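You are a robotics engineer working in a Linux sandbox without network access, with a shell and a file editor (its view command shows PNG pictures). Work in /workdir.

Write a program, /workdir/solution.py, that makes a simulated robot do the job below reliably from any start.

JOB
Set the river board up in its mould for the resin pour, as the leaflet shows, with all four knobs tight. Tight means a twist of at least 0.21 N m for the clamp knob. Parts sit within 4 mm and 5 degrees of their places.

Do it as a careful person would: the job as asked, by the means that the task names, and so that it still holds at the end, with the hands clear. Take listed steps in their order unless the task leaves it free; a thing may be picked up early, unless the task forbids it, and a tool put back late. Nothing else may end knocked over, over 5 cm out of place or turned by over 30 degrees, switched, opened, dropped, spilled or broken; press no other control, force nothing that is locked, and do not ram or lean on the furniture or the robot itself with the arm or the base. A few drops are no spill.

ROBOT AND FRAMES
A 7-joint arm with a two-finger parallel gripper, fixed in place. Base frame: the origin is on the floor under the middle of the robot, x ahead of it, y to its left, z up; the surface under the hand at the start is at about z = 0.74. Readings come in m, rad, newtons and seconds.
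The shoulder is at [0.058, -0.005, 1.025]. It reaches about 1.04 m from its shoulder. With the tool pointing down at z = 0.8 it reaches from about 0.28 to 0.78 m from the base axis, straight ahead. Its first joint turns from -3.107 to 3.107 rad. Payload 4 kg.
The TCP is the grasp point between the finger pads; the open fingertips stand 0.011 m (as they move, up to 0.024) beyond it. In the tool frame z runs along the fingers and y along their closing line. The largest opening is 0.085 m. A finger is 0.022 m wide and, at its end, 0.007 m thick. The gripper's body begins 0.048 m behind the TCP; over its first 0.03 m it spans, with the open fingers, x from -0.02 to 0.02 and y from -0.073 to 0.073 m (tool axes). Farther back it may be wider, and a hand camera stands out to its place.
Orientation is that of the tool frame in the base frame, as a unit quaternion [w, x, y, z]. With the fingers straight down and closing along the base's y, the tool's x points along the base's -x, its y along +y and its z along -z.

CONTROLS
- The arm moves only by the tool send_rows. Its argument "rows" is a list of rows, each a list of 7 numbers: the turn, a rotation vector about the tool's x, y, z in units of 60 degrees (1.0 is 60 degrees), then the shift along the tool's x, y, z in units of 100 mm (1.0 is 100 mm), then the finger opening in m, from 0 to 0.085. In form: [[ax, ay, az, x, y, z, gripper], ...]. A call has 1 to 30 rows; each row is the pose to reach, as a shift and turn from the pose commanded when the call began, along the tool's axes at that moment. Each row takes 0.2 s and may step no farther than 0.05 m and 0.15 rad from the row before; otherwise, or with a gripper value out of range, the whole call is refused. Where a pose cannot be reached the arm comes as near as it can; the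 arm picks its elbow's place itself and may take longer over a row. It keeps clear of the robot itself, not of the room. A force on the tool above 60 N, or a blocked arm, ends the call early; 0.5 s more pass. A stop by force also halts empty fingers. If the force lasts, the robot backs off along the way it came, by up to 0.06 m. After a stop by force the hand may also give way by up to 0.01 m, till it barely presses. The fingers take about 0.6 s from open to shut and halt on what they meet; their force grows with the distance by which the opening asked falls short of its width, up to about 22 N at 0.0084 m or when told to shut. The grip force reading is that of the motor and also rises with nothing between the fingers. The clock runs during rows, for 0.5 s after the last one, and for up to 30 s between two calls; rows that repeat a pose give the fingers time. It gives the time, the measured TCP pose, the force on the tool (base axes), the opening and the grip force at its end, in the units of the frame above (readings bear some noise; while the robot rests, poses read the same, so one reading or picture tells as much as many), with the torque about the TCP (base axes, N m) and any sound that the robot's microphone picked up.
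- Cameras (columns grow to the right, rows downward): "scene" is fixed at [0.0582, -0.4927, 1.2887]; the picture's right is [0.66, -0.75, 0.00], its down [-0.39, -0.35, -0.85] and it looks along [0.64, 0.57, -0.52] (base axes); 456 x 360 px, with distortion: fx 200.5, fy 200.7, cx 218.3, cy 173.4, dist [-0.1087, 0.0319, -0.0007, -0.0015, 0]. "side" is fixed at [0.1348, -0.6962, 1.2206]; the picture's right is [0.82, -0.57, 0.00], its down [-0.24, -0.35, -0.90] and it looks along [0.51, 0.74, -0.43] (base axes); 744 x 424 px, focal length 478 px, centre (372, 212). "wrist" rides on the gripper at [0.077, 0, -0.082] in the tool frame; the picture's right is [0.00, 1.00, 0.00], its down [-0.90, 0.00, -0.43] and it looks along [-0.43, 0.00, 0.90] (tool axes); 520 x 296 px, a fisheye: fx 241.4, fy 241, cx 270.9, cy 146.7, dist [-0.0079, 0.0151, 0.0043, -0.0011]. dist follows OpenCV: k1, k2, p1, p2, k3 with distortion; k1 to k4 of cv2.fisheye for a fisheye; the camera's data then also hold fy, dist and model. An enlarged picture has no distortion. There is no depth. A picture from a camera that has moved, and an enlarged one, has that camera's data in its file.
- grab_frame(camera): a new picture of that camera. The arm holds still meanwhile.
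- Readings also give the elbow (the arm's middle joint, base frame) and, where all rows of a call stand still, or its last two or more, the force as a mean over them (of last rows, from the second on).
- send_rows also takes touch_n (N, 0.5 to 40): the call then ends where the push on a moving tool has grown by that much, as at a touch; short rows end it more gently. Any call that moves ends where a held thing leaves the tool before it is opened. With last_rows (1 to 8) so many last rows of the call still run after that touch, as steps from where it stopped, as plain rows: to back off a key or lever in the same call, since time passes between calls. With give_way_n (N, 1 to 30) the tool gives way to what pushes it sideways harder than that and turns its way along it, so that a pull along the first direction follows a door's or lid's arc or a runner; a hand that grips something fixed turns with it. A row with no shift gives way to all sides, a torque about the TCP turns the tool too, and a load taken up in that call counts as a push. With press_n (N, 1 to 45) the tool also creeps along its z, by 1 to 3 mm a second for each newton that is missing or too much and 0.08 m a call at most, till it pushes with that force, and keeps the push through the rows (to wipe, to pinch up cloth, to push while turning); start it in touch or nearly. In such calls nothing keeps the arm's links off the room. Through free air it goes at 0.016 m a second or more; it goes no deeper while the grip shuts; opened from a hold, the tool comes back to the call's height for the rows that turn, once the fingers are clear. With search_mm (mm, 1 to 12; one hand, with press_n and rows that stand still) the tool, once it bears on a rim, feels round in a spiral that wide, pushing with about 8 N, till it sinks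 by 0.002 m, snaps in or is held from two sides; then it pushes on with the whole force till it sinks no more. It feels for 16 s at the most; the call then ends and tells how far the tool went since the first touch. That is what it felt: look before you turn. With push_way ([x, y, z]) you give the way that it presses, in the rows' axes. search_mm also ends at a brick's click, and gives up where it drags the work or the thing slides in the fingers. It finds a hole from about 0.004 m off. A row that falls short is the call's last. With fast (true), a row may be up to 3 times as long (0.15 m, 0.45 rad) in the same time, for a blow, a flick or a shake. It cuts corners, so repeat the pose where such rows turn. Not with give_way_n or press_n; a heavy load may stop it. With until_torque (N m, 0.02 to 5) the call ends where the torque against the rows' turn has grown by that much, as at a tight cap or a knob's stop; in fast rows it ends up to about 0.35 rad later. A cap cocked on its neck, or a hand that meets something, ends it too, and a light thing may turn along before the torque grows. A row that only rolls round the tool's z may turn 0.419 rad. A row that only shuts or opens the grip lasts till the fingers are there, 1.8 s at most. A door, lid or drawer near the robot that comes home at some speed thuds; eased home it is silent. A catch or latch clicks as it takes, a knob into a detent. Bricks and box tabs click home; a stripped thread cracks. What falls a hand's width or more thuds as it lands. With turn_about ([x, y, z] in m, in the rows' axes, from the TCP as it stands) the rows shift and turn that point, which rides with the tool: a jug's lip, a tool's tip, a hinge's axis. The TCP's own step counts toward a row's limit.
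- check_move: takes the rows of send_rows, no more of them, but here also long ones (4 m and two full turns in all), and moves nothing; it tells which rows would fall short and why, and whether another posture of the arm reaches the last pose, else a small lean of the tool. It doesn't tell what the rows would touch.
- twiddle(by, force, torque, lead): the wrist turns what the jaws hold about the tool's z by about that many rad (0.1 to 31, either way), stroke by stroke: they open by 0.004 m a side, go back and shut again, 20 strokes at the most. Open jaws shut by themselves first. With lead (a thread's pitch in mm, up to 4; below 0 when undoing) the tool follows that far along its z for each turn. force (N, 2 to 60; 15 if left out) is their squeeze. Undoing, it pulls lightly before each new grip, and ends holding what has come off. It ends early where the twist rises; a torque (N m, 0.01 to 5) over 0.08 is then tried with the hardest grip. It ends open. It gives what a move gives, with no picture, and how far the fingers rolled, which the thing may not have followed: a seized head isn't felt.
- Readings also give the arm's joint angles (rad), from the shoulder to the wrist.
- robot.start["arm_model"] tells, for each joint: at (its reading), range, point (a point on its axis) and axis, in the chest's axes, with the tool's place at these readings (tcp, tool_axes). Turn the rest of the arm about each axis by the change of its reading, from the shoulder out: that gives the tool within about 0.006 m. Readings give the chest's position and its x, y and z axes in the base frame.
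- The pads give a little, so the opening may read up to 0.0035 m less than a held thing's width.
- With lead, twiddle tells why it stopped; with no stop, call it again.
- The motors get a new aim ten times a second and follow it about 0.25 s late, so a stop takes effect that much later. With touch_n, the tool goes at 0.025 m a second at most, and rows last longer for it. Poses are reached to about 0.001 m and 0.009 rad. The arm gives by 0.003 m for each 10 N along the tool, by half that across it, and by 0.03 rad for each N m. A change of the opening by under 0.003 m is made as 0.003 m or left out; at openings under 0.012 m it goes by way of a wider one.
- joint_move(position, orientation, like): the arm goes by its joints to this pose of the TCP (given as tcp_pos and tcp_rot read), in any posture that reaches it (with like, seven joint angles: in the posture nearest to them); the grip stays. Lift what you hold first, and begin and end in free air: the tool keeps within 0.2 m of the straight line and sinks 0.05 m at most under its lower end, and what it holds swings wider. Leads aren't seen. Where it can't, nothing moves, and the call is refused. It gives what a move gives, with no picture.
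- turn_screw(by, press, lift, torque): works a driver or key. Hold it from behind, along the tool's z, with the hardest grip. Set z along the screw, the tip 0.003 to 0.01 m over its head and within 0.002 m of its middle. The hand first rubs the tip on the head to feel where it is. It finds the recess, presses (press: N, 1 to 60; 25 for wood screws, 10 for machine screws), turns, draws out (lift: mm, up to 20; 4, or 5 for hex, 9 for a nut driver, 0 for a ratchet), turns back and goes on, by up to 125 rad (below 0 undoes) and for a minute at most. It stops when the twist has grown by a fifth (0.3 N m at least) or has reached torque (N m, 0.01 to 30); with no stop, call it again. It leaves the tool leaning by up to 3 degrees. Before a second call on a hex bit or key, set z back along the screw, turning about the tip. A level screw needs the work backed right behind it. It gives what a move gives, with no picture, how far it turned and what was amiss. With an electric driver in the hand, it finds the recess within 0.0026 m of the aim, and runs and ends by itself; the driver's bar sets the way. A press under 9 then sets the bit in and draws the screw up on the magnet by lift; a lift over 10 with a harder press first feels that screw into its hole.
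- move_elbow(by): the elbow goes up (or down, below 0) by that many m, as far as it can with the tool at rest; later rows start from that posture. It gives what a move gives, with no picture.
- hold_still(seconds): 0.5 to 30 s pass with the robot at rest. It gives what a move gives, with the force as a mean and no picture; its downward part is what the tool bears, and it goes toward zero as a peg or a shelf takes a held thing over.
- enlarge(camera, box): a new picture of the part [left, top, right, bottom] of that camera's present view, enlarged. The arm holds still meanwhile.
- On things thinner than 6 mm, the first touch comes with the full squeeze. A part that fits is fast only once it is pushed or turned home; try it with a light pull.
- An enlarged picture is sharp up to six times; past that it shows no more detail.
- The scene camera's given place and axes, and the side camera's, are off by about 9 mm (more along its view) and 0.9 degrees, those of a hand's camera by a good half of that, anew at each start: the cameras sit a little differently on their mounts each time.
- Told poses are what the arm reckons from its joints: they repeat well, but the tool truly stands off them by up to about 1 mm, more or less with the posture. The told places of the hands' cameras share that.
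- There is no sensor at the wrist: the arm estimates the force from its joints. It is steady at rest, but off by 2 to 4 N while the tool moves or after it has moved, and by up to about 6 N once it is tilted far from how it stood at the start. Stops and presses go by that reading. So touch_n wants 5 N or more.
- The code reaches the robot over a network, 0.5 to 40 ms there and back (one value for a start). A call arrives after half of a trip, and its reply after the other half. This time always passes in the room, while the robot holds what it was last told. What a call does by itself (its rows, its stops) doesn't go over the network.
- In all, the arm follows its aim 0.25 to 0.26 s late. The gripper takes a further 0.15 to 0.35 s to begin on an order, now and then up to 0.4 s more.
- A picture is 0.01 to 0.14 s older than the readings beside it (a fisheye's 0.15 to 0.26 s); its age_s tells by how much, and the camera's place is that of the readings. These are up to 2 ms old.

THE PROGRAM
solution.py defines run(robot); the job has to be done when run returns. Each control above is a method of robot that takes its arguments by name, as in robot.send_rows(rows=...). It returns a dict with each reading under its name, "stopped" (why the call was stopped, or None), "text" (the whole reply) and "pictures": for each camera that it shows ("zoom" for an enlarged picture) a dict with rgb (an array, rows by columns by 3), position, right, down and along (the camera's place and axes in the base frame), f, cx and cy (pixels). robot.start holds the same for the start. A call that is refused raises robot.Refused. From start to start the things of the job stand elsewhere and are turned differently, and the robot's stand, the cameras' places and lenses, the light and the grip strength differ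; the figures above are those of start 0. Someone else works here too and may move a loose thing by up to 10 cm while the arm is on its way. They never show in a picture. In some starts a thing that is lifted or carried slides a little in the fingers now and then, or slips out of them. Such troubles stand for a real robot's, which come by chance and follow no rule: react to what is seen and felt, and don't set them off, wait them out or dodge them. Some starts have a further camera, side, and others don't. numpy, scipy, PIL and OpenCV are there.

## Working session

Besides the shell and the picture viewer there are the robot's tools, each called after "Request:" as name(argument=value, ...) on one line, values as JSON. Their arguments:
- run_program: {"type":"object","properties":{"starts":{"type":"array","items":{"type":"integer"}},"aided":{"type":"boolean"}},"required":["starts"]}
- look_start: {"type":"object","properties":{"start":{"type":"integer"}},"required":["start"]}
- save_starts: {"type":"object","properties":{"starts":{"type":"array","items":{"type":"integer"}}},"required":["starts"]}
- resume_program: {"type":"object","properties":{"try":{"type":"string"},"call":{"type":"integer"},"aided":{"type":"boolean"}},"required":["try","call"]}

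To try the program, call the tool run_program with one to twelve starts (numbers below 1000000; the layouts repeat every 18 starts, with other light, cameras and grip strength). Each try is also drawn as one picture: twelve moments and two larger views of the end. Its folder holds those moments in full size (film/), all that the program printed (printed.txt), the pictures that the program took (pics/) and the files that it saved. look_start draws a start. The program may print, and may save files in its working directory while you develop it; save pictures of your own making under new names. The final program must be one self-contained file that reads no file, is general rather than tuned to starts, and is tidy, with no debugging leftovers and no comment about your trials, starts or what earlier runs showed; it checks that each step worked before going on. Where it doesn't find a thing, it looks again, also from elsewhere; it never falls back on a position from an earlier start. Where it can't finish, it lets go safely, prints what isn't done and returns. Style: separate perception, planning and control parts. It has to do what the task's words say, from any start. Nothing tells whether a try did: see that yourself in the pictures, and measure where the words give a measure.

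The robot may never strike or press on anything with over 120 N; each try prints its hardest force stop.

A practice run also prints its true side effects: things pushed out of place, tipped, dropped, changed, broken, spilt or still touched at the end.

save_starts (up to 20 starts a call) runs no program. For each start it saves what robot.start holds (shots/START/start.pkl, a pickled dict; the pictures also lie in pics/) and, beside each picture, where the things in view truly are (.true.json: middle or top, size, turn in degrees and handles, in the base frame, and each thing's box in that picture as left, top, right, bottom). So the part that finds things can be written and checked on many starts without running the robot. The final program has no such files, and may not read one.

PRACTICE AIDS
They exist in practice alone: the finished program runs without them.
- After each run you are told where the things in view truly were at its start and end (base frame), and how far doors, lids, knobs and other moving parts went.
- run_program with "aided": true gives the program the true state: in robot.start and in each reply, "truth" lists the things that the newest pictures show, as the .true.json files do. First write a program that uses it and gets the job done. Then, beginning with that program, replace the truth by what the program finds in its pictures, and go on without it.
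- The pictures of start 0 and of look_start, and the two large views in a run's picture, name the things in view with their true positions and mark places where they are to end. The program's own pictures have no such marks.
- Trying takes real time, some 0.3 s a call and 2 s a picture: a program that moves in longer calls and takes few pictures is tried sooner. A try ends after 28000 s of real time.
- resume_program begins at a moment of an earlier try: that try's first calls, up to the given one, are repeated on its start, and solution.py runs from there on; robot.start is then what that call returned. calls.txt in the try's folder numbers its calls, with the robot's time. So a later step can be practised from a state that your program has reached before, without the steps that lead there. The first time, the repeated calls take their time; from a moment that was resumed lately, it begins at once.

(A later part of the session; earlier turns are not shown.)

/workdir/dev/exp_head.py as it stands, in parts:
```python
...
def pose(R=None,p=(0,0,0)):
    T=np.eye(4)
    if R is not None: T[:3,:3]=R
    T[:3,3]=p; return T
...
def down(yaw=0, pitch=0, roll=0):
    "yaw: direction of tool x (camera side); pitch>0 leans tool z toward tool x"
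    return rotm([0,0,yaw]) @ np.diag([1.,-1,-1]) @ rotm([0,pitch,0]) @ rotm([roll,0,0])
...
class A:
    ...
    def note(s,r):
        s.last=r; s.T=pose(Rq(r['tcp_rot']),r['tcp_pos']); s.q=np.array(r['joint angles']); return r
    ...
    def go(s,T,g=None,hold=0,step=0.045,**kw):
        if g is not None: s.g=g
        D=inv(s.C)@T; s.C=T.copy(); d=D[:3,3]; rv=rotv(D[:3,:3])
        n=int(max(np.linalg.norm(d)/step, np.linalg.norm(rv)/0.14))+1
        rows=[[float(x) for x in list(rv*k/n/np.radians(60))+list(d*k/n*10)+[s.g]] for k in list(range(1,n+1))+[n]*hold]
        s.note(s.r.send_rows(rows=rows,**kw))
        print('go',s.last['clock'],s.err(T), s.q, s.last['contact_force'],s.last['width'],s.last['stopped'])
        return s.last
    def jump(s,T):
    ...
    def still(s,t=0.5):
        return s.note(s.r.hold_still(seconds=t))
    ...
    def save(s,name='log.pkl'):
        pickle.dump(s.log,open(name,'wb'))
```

View /workdir/tmp/m.png

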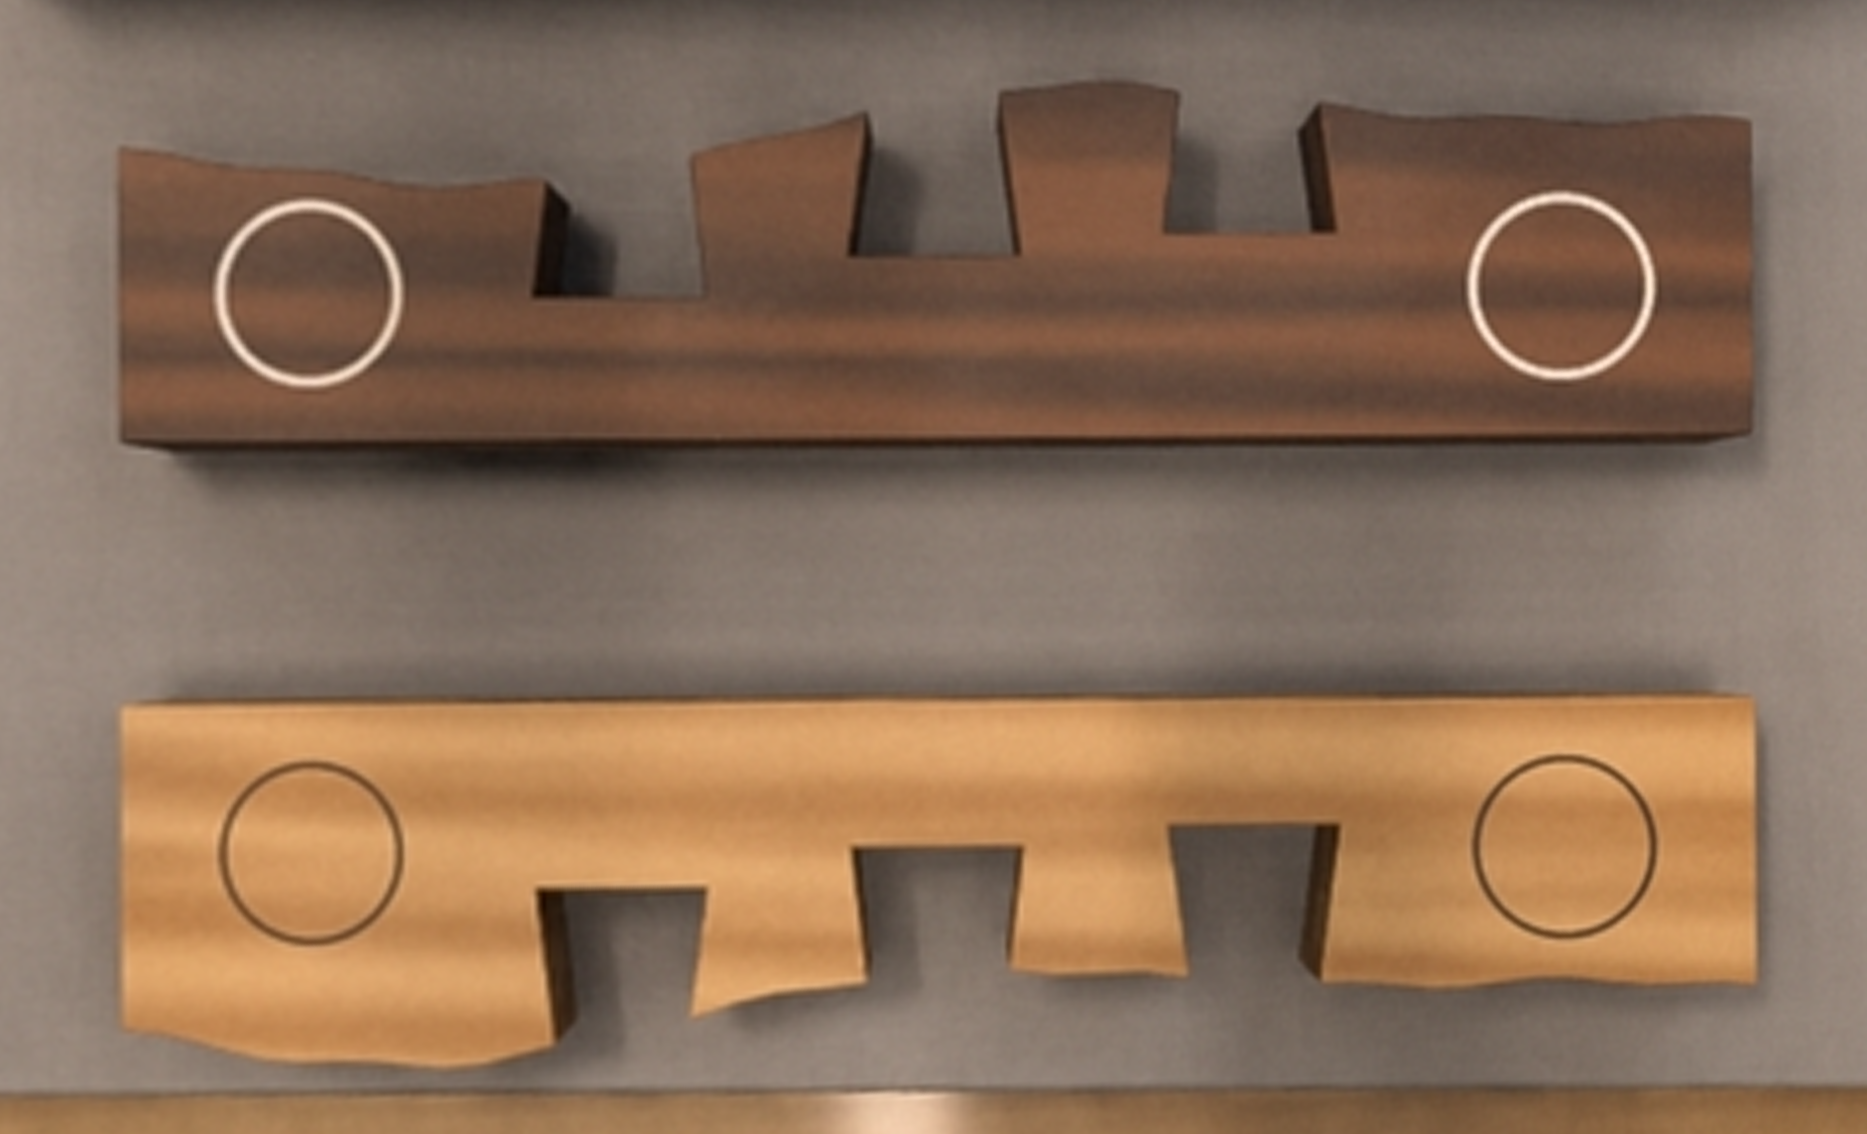

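```bash
cd /workdir; cut -c1-110 runs/007_start6/printed.txt | head -60; ls -la --time-style=full-iso runs/007_start6/printed.txt runs/007_start7/printed.txt runs/007_start6/solution.py solution.py
```

```text
jump 7.2 [-0.1 -0.2  0.   0.3 -2.   0.9] [-0.072  0.408 -0.098  1.67   0.045  1.068  0.258] [-0.059   0.406  -
x [0.2 0.  0. ] [0 0 0] err [-0.4 -0.2  0.   0.3 -2.   0.9] [ 0.4998 -0.0001  0.95  ] [-0.072  0.408 -0.098  1
x [0.2 0.  0. ] [0 0 0] err [-0.6 -0.2  0.   0.3 -2.   0.9] [ 0.4998 -0.0001  0.95  ] [-0.072  0.408 -0.098  1
x [0.2 0.  0. ] [0 0 0] err [ 0.5 -0.5 -0.1  0.3 -2.   0.9] [ 0.5011 -0.0003  0.9499] [-0.072  0.41  -0.098  1
x [0.2 0.  0. ] [0 0 0] err [ 0.3 -0.5 -0.1  0.3 -2.   0.9] [ 0.5011 -0.0003  0.9499] [-0.072  0.41  -0.098  1
x [0.2 0.  0. ] [0 0 0] err [ 0.1 -0.6 -0.1  0.3 -2.   0.9] [ 0.5011 -0.0003  0.9499] [-0.072  0.41  -0.098  1
x [0.2 0.  0. ] [0 0 0] err [-0.  -0.7 -0.1  0.3 -2.   0.9] [ 0.5011 -0.0003  0.9499] [-0.072  0.41  -0.098  1
x [0.2 0.  0. ] [0 0 0] err [-0.2  0.5 -0.2  0.3 -2.   0.9] [0.5011 0.0009 0.9498] [-0.07   0.41  -0.098  1.66
x [0.2 0.  0. ] [0 0 0] err [-0.4  0.4 -0.2  0.3 -2.   0.9] [0.5011 0.0009 0.9498] [-0.07   0.41  -0.098  1.66
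x [0.2 0.  0. ] [0 0 0] err [ 0.4  0.1  0.1  0.3 -2.   0.9] [0.5021 0.0006 0.9501] [-0.07   0.414 -0.098  1.66
x [0.2 0.  0. ] [0 0 0] err [ 0.2  0.   0.1  0.3 -2.   0.9] [0.5021 0.0006 0.9501] [-0.07   0.412 -0.098  1.66
x [0.2 0.  0. ] [0 0 0] err [-0.  -0.1  0.1  0.3 -2.   0.9] [0.5021 0.0006 0.9501] [-0.07   0.412 -0.098  1.66
x [0.2 0.  0. ] [0 0 0] err [-0.3 -0.1  0.1  0.3 -2.   0.9] [0.502  0.0006 0.9501] [-0.07   0.412 -0.098  1.66
x [-0.4  0.   0. ] [0 0 0] err [ 0.2  0.   0.1  0.3 -2.   0.9] [0.5021 0.0006 0.9501] [-0.07   0.412 -0.098  1
x [-0.4  0.   0. ] [0 0 0] err [ 0.5  0.1  0.1  0.3 -2.   0.9] [0.502  0.0006 0.9501] [-0.07   0.412 -0.098  1
x [-0.4  0.   0. ] [0 0 0] err [-0.   0.5 -0.1  0.3 -2.   0.9] [0.5011 0.0009 0.9499] [-0.07   0.41  -0.098  1
x [-0.4  0.   0. ] [0 0 0] err [ 0.3  0.7 -0.1  0.3 -2.   0.9] [0.5011 0.0009 0.9499] [-0.07   0.41  -0.098  1
x [-0.4  0.   0. ] [0 0 0] err [ 0.6 -0.4 -0.1  0.3 -2.   0.9] [ 0.501  -0.0003  0.9499] [-0.072  0.41  -0.098
x [-0.4  0.   0. ] [0 0 0] err [-0.1 -0.   0.   0.3 -2.   0.9] [ 0.4999 -0.      0.95  ] [-0.072  0.408 -0.098
x [-0.4  0.   0. ] [0 0 0] err [ 0.3  0.1 -0.1  0.3 -2.   0.9] [ 0.4999 -0.      0.9499] [-0.072  0.408 -0.098
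x [-0.4  0.   0. ] [0 0 0] err [-0.3  0.1  0.   0.3 -2.   0.9] [ 0.4989 -0.0001  0.95  ] [-0.072  0.407 -0.098
y [0.  0.7 0. ] [0 0 0] err [ 0.4 -0.2  0.1  0.3 -2.   0.9] [ 0.4998 -0.0011  0.9501] [-0.073  0.408 -0.096  1
y [0.  0.7 0. ] [0 0 0] err [ 0.2  0.5  0.2  0.3 -2.   0.9] [ 0.4998 -0.0011  0.9502] [-0.073  0.408 -0.096  1
y [0.  0.7 0. ] [0 0 0] err [-0.4 -0.1 -0.2  0.3 -2.   0.9] [ 0.4995 -0.0023  0.9498] [-0.077  0.407 -0.096  1
y [0.  0.7 0. ] [0 0 0] err [ 0.5 -0.6  0.2  0.3 -2.   0.9] [ 0.5006 -0.0035  0.9502] [-0.079  0.41  -0.096  1
y [0.  0.7 0. ] [0 0 0] err [ 0.3  0.1  0.2  0.3 -2.   0.9] [ 0.5006 -0.0035  0.9502] [-0.079  0.408 -0.096  1
y [0.  0.7 0. ] [0 0 0] err [-0.2 -0.2  0.1  0.3 -2.   0.9] [ 0.5003 -0.0044  0.9501] [-0.08   0.408 -0.096  1
y [0.  1.3 0. ] [0 0 0] err [ 0.1 -0.2 -0.1  0.3 -2.   0.9] [ 0.501  -0.0057  0.9499] [-0.082  0.41  -0.096  1
y [0.  1.3 0. ] [0 0 0] err [-0.2  0.2  0.   0.3 -2.   0.9] [ 0.501  -0.0065  0.95  ] [-0.084  0.41  -0.094  1
y [0.  1.3 0. ] [0 0 0] err [ 0.3  0.2  0.1  0.3 -2.   0.9] [ 0.5019 -0.0078  0.9501] [-0.087  0.412 -0.094  1
y [0.  1.3 0. ] [0 0 0] err [-0.3  0.3  0.   0.3 -2.   0.9] [ 0.5017 -0.0089  0.95  ] [-0.089  0.412 -0.094  1
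y [0.  1.3 0. ] [0 0 0] err [ 0.1  0.5 -0.3  0.3 -2.   0.9] [ 0.5025 -0.01    0.9497] [-0.091  0.414 -0.094  1
y [0.  1.3 0. ] [0 0 0] err [ 0.4  0.3 -0.1  0.3 -2.   0.9] [ 0.5032 -0.0114  0.9499] [-0.094  0.415 -0.093  1
z [0.   0.   5.25] [0 0 0] err [ 0.6  0.5  0.1  0.3 -2.   0.9] [ 0.5034 -0.0112  0.9449] [-0.093  0.421 -0.093
z [0.   0.   5.25] [0 0 0] err [ 0.4  0.5 -0.3  0.3 -2.   0.9] [ 0.5032 -0.0112  0.9392] [-0.093  0.428 -0.093
z [0.   0.   5.25] [0 0 0] err [-0.3  0.5 -0.1  0.3 -2.   0.9] [ 0.5025 -0.0112  0.9341] [-0.093  0.433 -0.093
z [0.   0.   5.25] [0 0 0] err [-0.1  0.4  0.5  0.3 -2.   0.9] [ 0.5027 -0.0113  0.9295] [-0.093  0.44  -0.091
z [0.   0.   5.25] [0 0 0] err [ 0.3 -0.7 -0.3  0.3 -2.   0.9] [ 0.5031 -0.0124  0.9235] [-0.094  0.447 -0.091
z [0.   0.   5.25] [0 0 0] err [-0.7 -0.2 -0.3  0.3 -2.   0.9] [ 0.5021 -0.0119  0.9182] [-0.093  0.454 -0.091
rz [0 0 0] [0. 0. 2.] err [-0.5 -0.2 -0.1  0.3 -2.  -1.1] [ 0.5023 -0.0119  0.9184] [-0.093  0.452 -0.091  1.7
rz [0 0 0] [0. 0. 2.] err [-0.5 -0.2 -0.2  0.3 -2.  -3.1] [ 0.5023 -0.0119  0.9183] [-0.093  0.452 -0.091  1.7
rz [0 0 0] [0. 0. 2.] err [-0.5 -0.2 -0.1  0.3 -2.  -5.1] [ 0.5023 -0.0119  0.9184] [-0.093  0.452 -0.091  1.7
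rz [0 0 0] [0. 0. 2.] err [ 0.1 -0.1 -0.2  0.3 -2.   3.1] [ 0.5029 -0.0118  0.9183] [-0.091  0.454 -0.087  1.7
rz [0 0 0] [0. 0. 2.] err [ 0.1 -0.2 -0.   0.3 -2.   1.1] [ 0.5029 -0.0119  0.9185] [-0.091  0.454 -0.087  1.7
rz [0 0 0] [0. 0. 2.] err [ 0.1 -0.2 -0.   0.3 -2.  -0.9] [ 0.5029 -0.0119  0.9185] [-0.091  0.454 -0.087  1.7
rz [0 0 0] [0. 0. 2.] err [ 0.1 -0.2 -0.   0.3 -2.  -2.9] [ 0.5029 -0.0119  0.9185] [-0.091  0.454 -0.087  1.7
rz [0 0 0] [0. 0. 2.] err [ 0.1 -0.2 -0.   0.3 -2.  -4.9] [ 0.5029 -0.0119  0.9185] [-0.091  0.454 -0.087  1.7
rz [0 0 0] [0. 0. 2.] err [ 0.1 -0.1 -0.   0.3 -2.   1. ] [ 0.5029 -0.0118  0.9185] [-0.089  0.454 -0.086  1.7
rz [0 0 0] [0. 0. 2.] err [ 0.1 -0.2 -0.   0.3 -2.  -1. ] [ 0.5029 -0.0119  0.9185] [-0.089  0.454 -0.086  1.7
rz [0 0 0] [0. 0. 2.] err [ 0.1 -0.2 -0.   0.3 -2.  -3. ] [ 0.5029 -0.0119  0.9185] [-0.089  0.454 -0.086  1.7
rz [0 0 0] [0. 0. 2.] err [ 0.1 -0.2 -0.   0.3 -2.  -5. ] [ 0.5029 -0.0119  0.9185] [-0.089  0.454 -0.086  1.7
rz [0 0 0] [0. 0. 2.] err [ 0.1 -0.1 -0.   0.3 -2.   1.2] [ 0.5029 -0.0118  0.9185] [-0.087  0.454 -0.084  1.7
rz [0 0 0] [0. 0. 2.] err [ 0.1 -0.1 -0.   0.3 -2.  -0.8] [ 0.5029 -0.0118  0.9185] [-0.089  0.454 -0.084  1.7
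rz [0 0 0] [ 0.   0.  12.5] err [ 0.1 -0.1 -0.   0.3 -2.  -3.4] [ 0.5029 -0.0118  0.9185] [-0.087  0.454 -0.08
rz [0 0 0] [ 0.   0.  12.5] err [ 0.1 -0.2 -0.   0.2 -2.  -1.7] [ 0.5029 -0.0119  0.9185] [-0.084  0.452 -0.07
rz [0 0 0] [ 0.   0.  12.5] err [ 0.1 -0.2  0.1  0.2 -2.  -4. ] [ 0.5029 -0.0119  0.9186] [-0.082  0.452 -0.07
rz [0 0 0] [ 0.   0.  12.5] err [ 0.1 -0.3  0.1  0.2 -2.  -2.4] [ 0.5029 -0.012   0.9186] [-0.08   0.452 -0.07
rz [0 0 0] [ 0.   0.  12.5] err [ 0.1  0.1  0.1  0.2 -2.   1.2] [ 0.5029 -0.0116  0.9186] [-0.077  0.452 -0.06
rz [0 0 0] [ 0.   0.  12.5] err [ 0.1  0.   0.1  0.2 -2.  -3.3] [ 0.5029 -0.0117  0.9186] [-0.075  0.452 -0.06
ry [0 0 0] [0. 2. 0.] err [ 0.1  0.   0.1  0.2 -4.  -3.3] [ 0.5029 -0.0117  0.9186] [-0.075  0.452 -0.066  1.7
-rw-r--r-- 1 agent agent 10340 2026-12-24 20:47:27.686117174 +0000 runs/007_start6/printed.txt
-rw-r--r-- 1 agent agent  5919 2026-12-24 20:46:22.466816723 +0000 runs/007_start6/solution.py
-rw-r--r-- 1 agent agent 10313 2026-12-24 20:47:29.650117086 +0000 runs/007_start7/printed.txt
-rw-r--r-- 1 agent agent  5919 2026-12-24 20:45:46.685904552 +0000 solution.py
```

```bash
cd /workdir; cat dev/exp_head.py > solution.py; cat >> solution.py <<'EOF'
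def run(robot):
    a=A(robot); t0=time.time()
    tr=[t for t in robot.start['truth'] if t['name']=='mould base'][0]
    B=np.array(tr['centre']); B[2]=0.755
    T=pose(down(0),B+[0.0,0,0.12]); a.jump(T)
    def z(box,tag):
        r=robot.enlarge(camera='wrist',box=box); a.log.append(dict(tag=tag,pic=r['pictures']['zoom'],T=a.T.copy(),C=a.C.copy(),q=a.q.copy(),width=a.last['width']))
    for g in (0.085,0.06,0.04,0.02,0.0):
        a.go(T,g=g,hold=3); print(a.last['text'])
        z([160,110,380,296],'f')
        r=robot.grab_frame(camera='wrist'); a.log.append(dict(tag='w',pic=r['pictures']['wrist'],T=a.T.copy(),C=a.C.copy(),q=a.q.copy(),width=a.last['width']))
        if g==0.085:
            z([150,160,230,240],'l'); z([320,160,400,240],'r')
        if g==0: z([230,150,310,230],'c')
    T[2,3]=0.79; a.go(T,hold=1)
    r=robot.enlarge(camera='side',box=[250,130,490,330])
    T[2,3]=0.765; a.go(T,step=0.002,touch_n=6); print(a.last['text'])
    a.still(); print(a.last['text'])
    a.note(robot.send_rows(rows=[[0,0,0,0,0,0,0]]*2)); print(a.last['text'])
    a.note(robot.send_rows(rows=[[0,0,0,0,0,-0.1,0]]*2)); print(a.last['text'])
    a.save()
EOF
```

```text
(no output)
```

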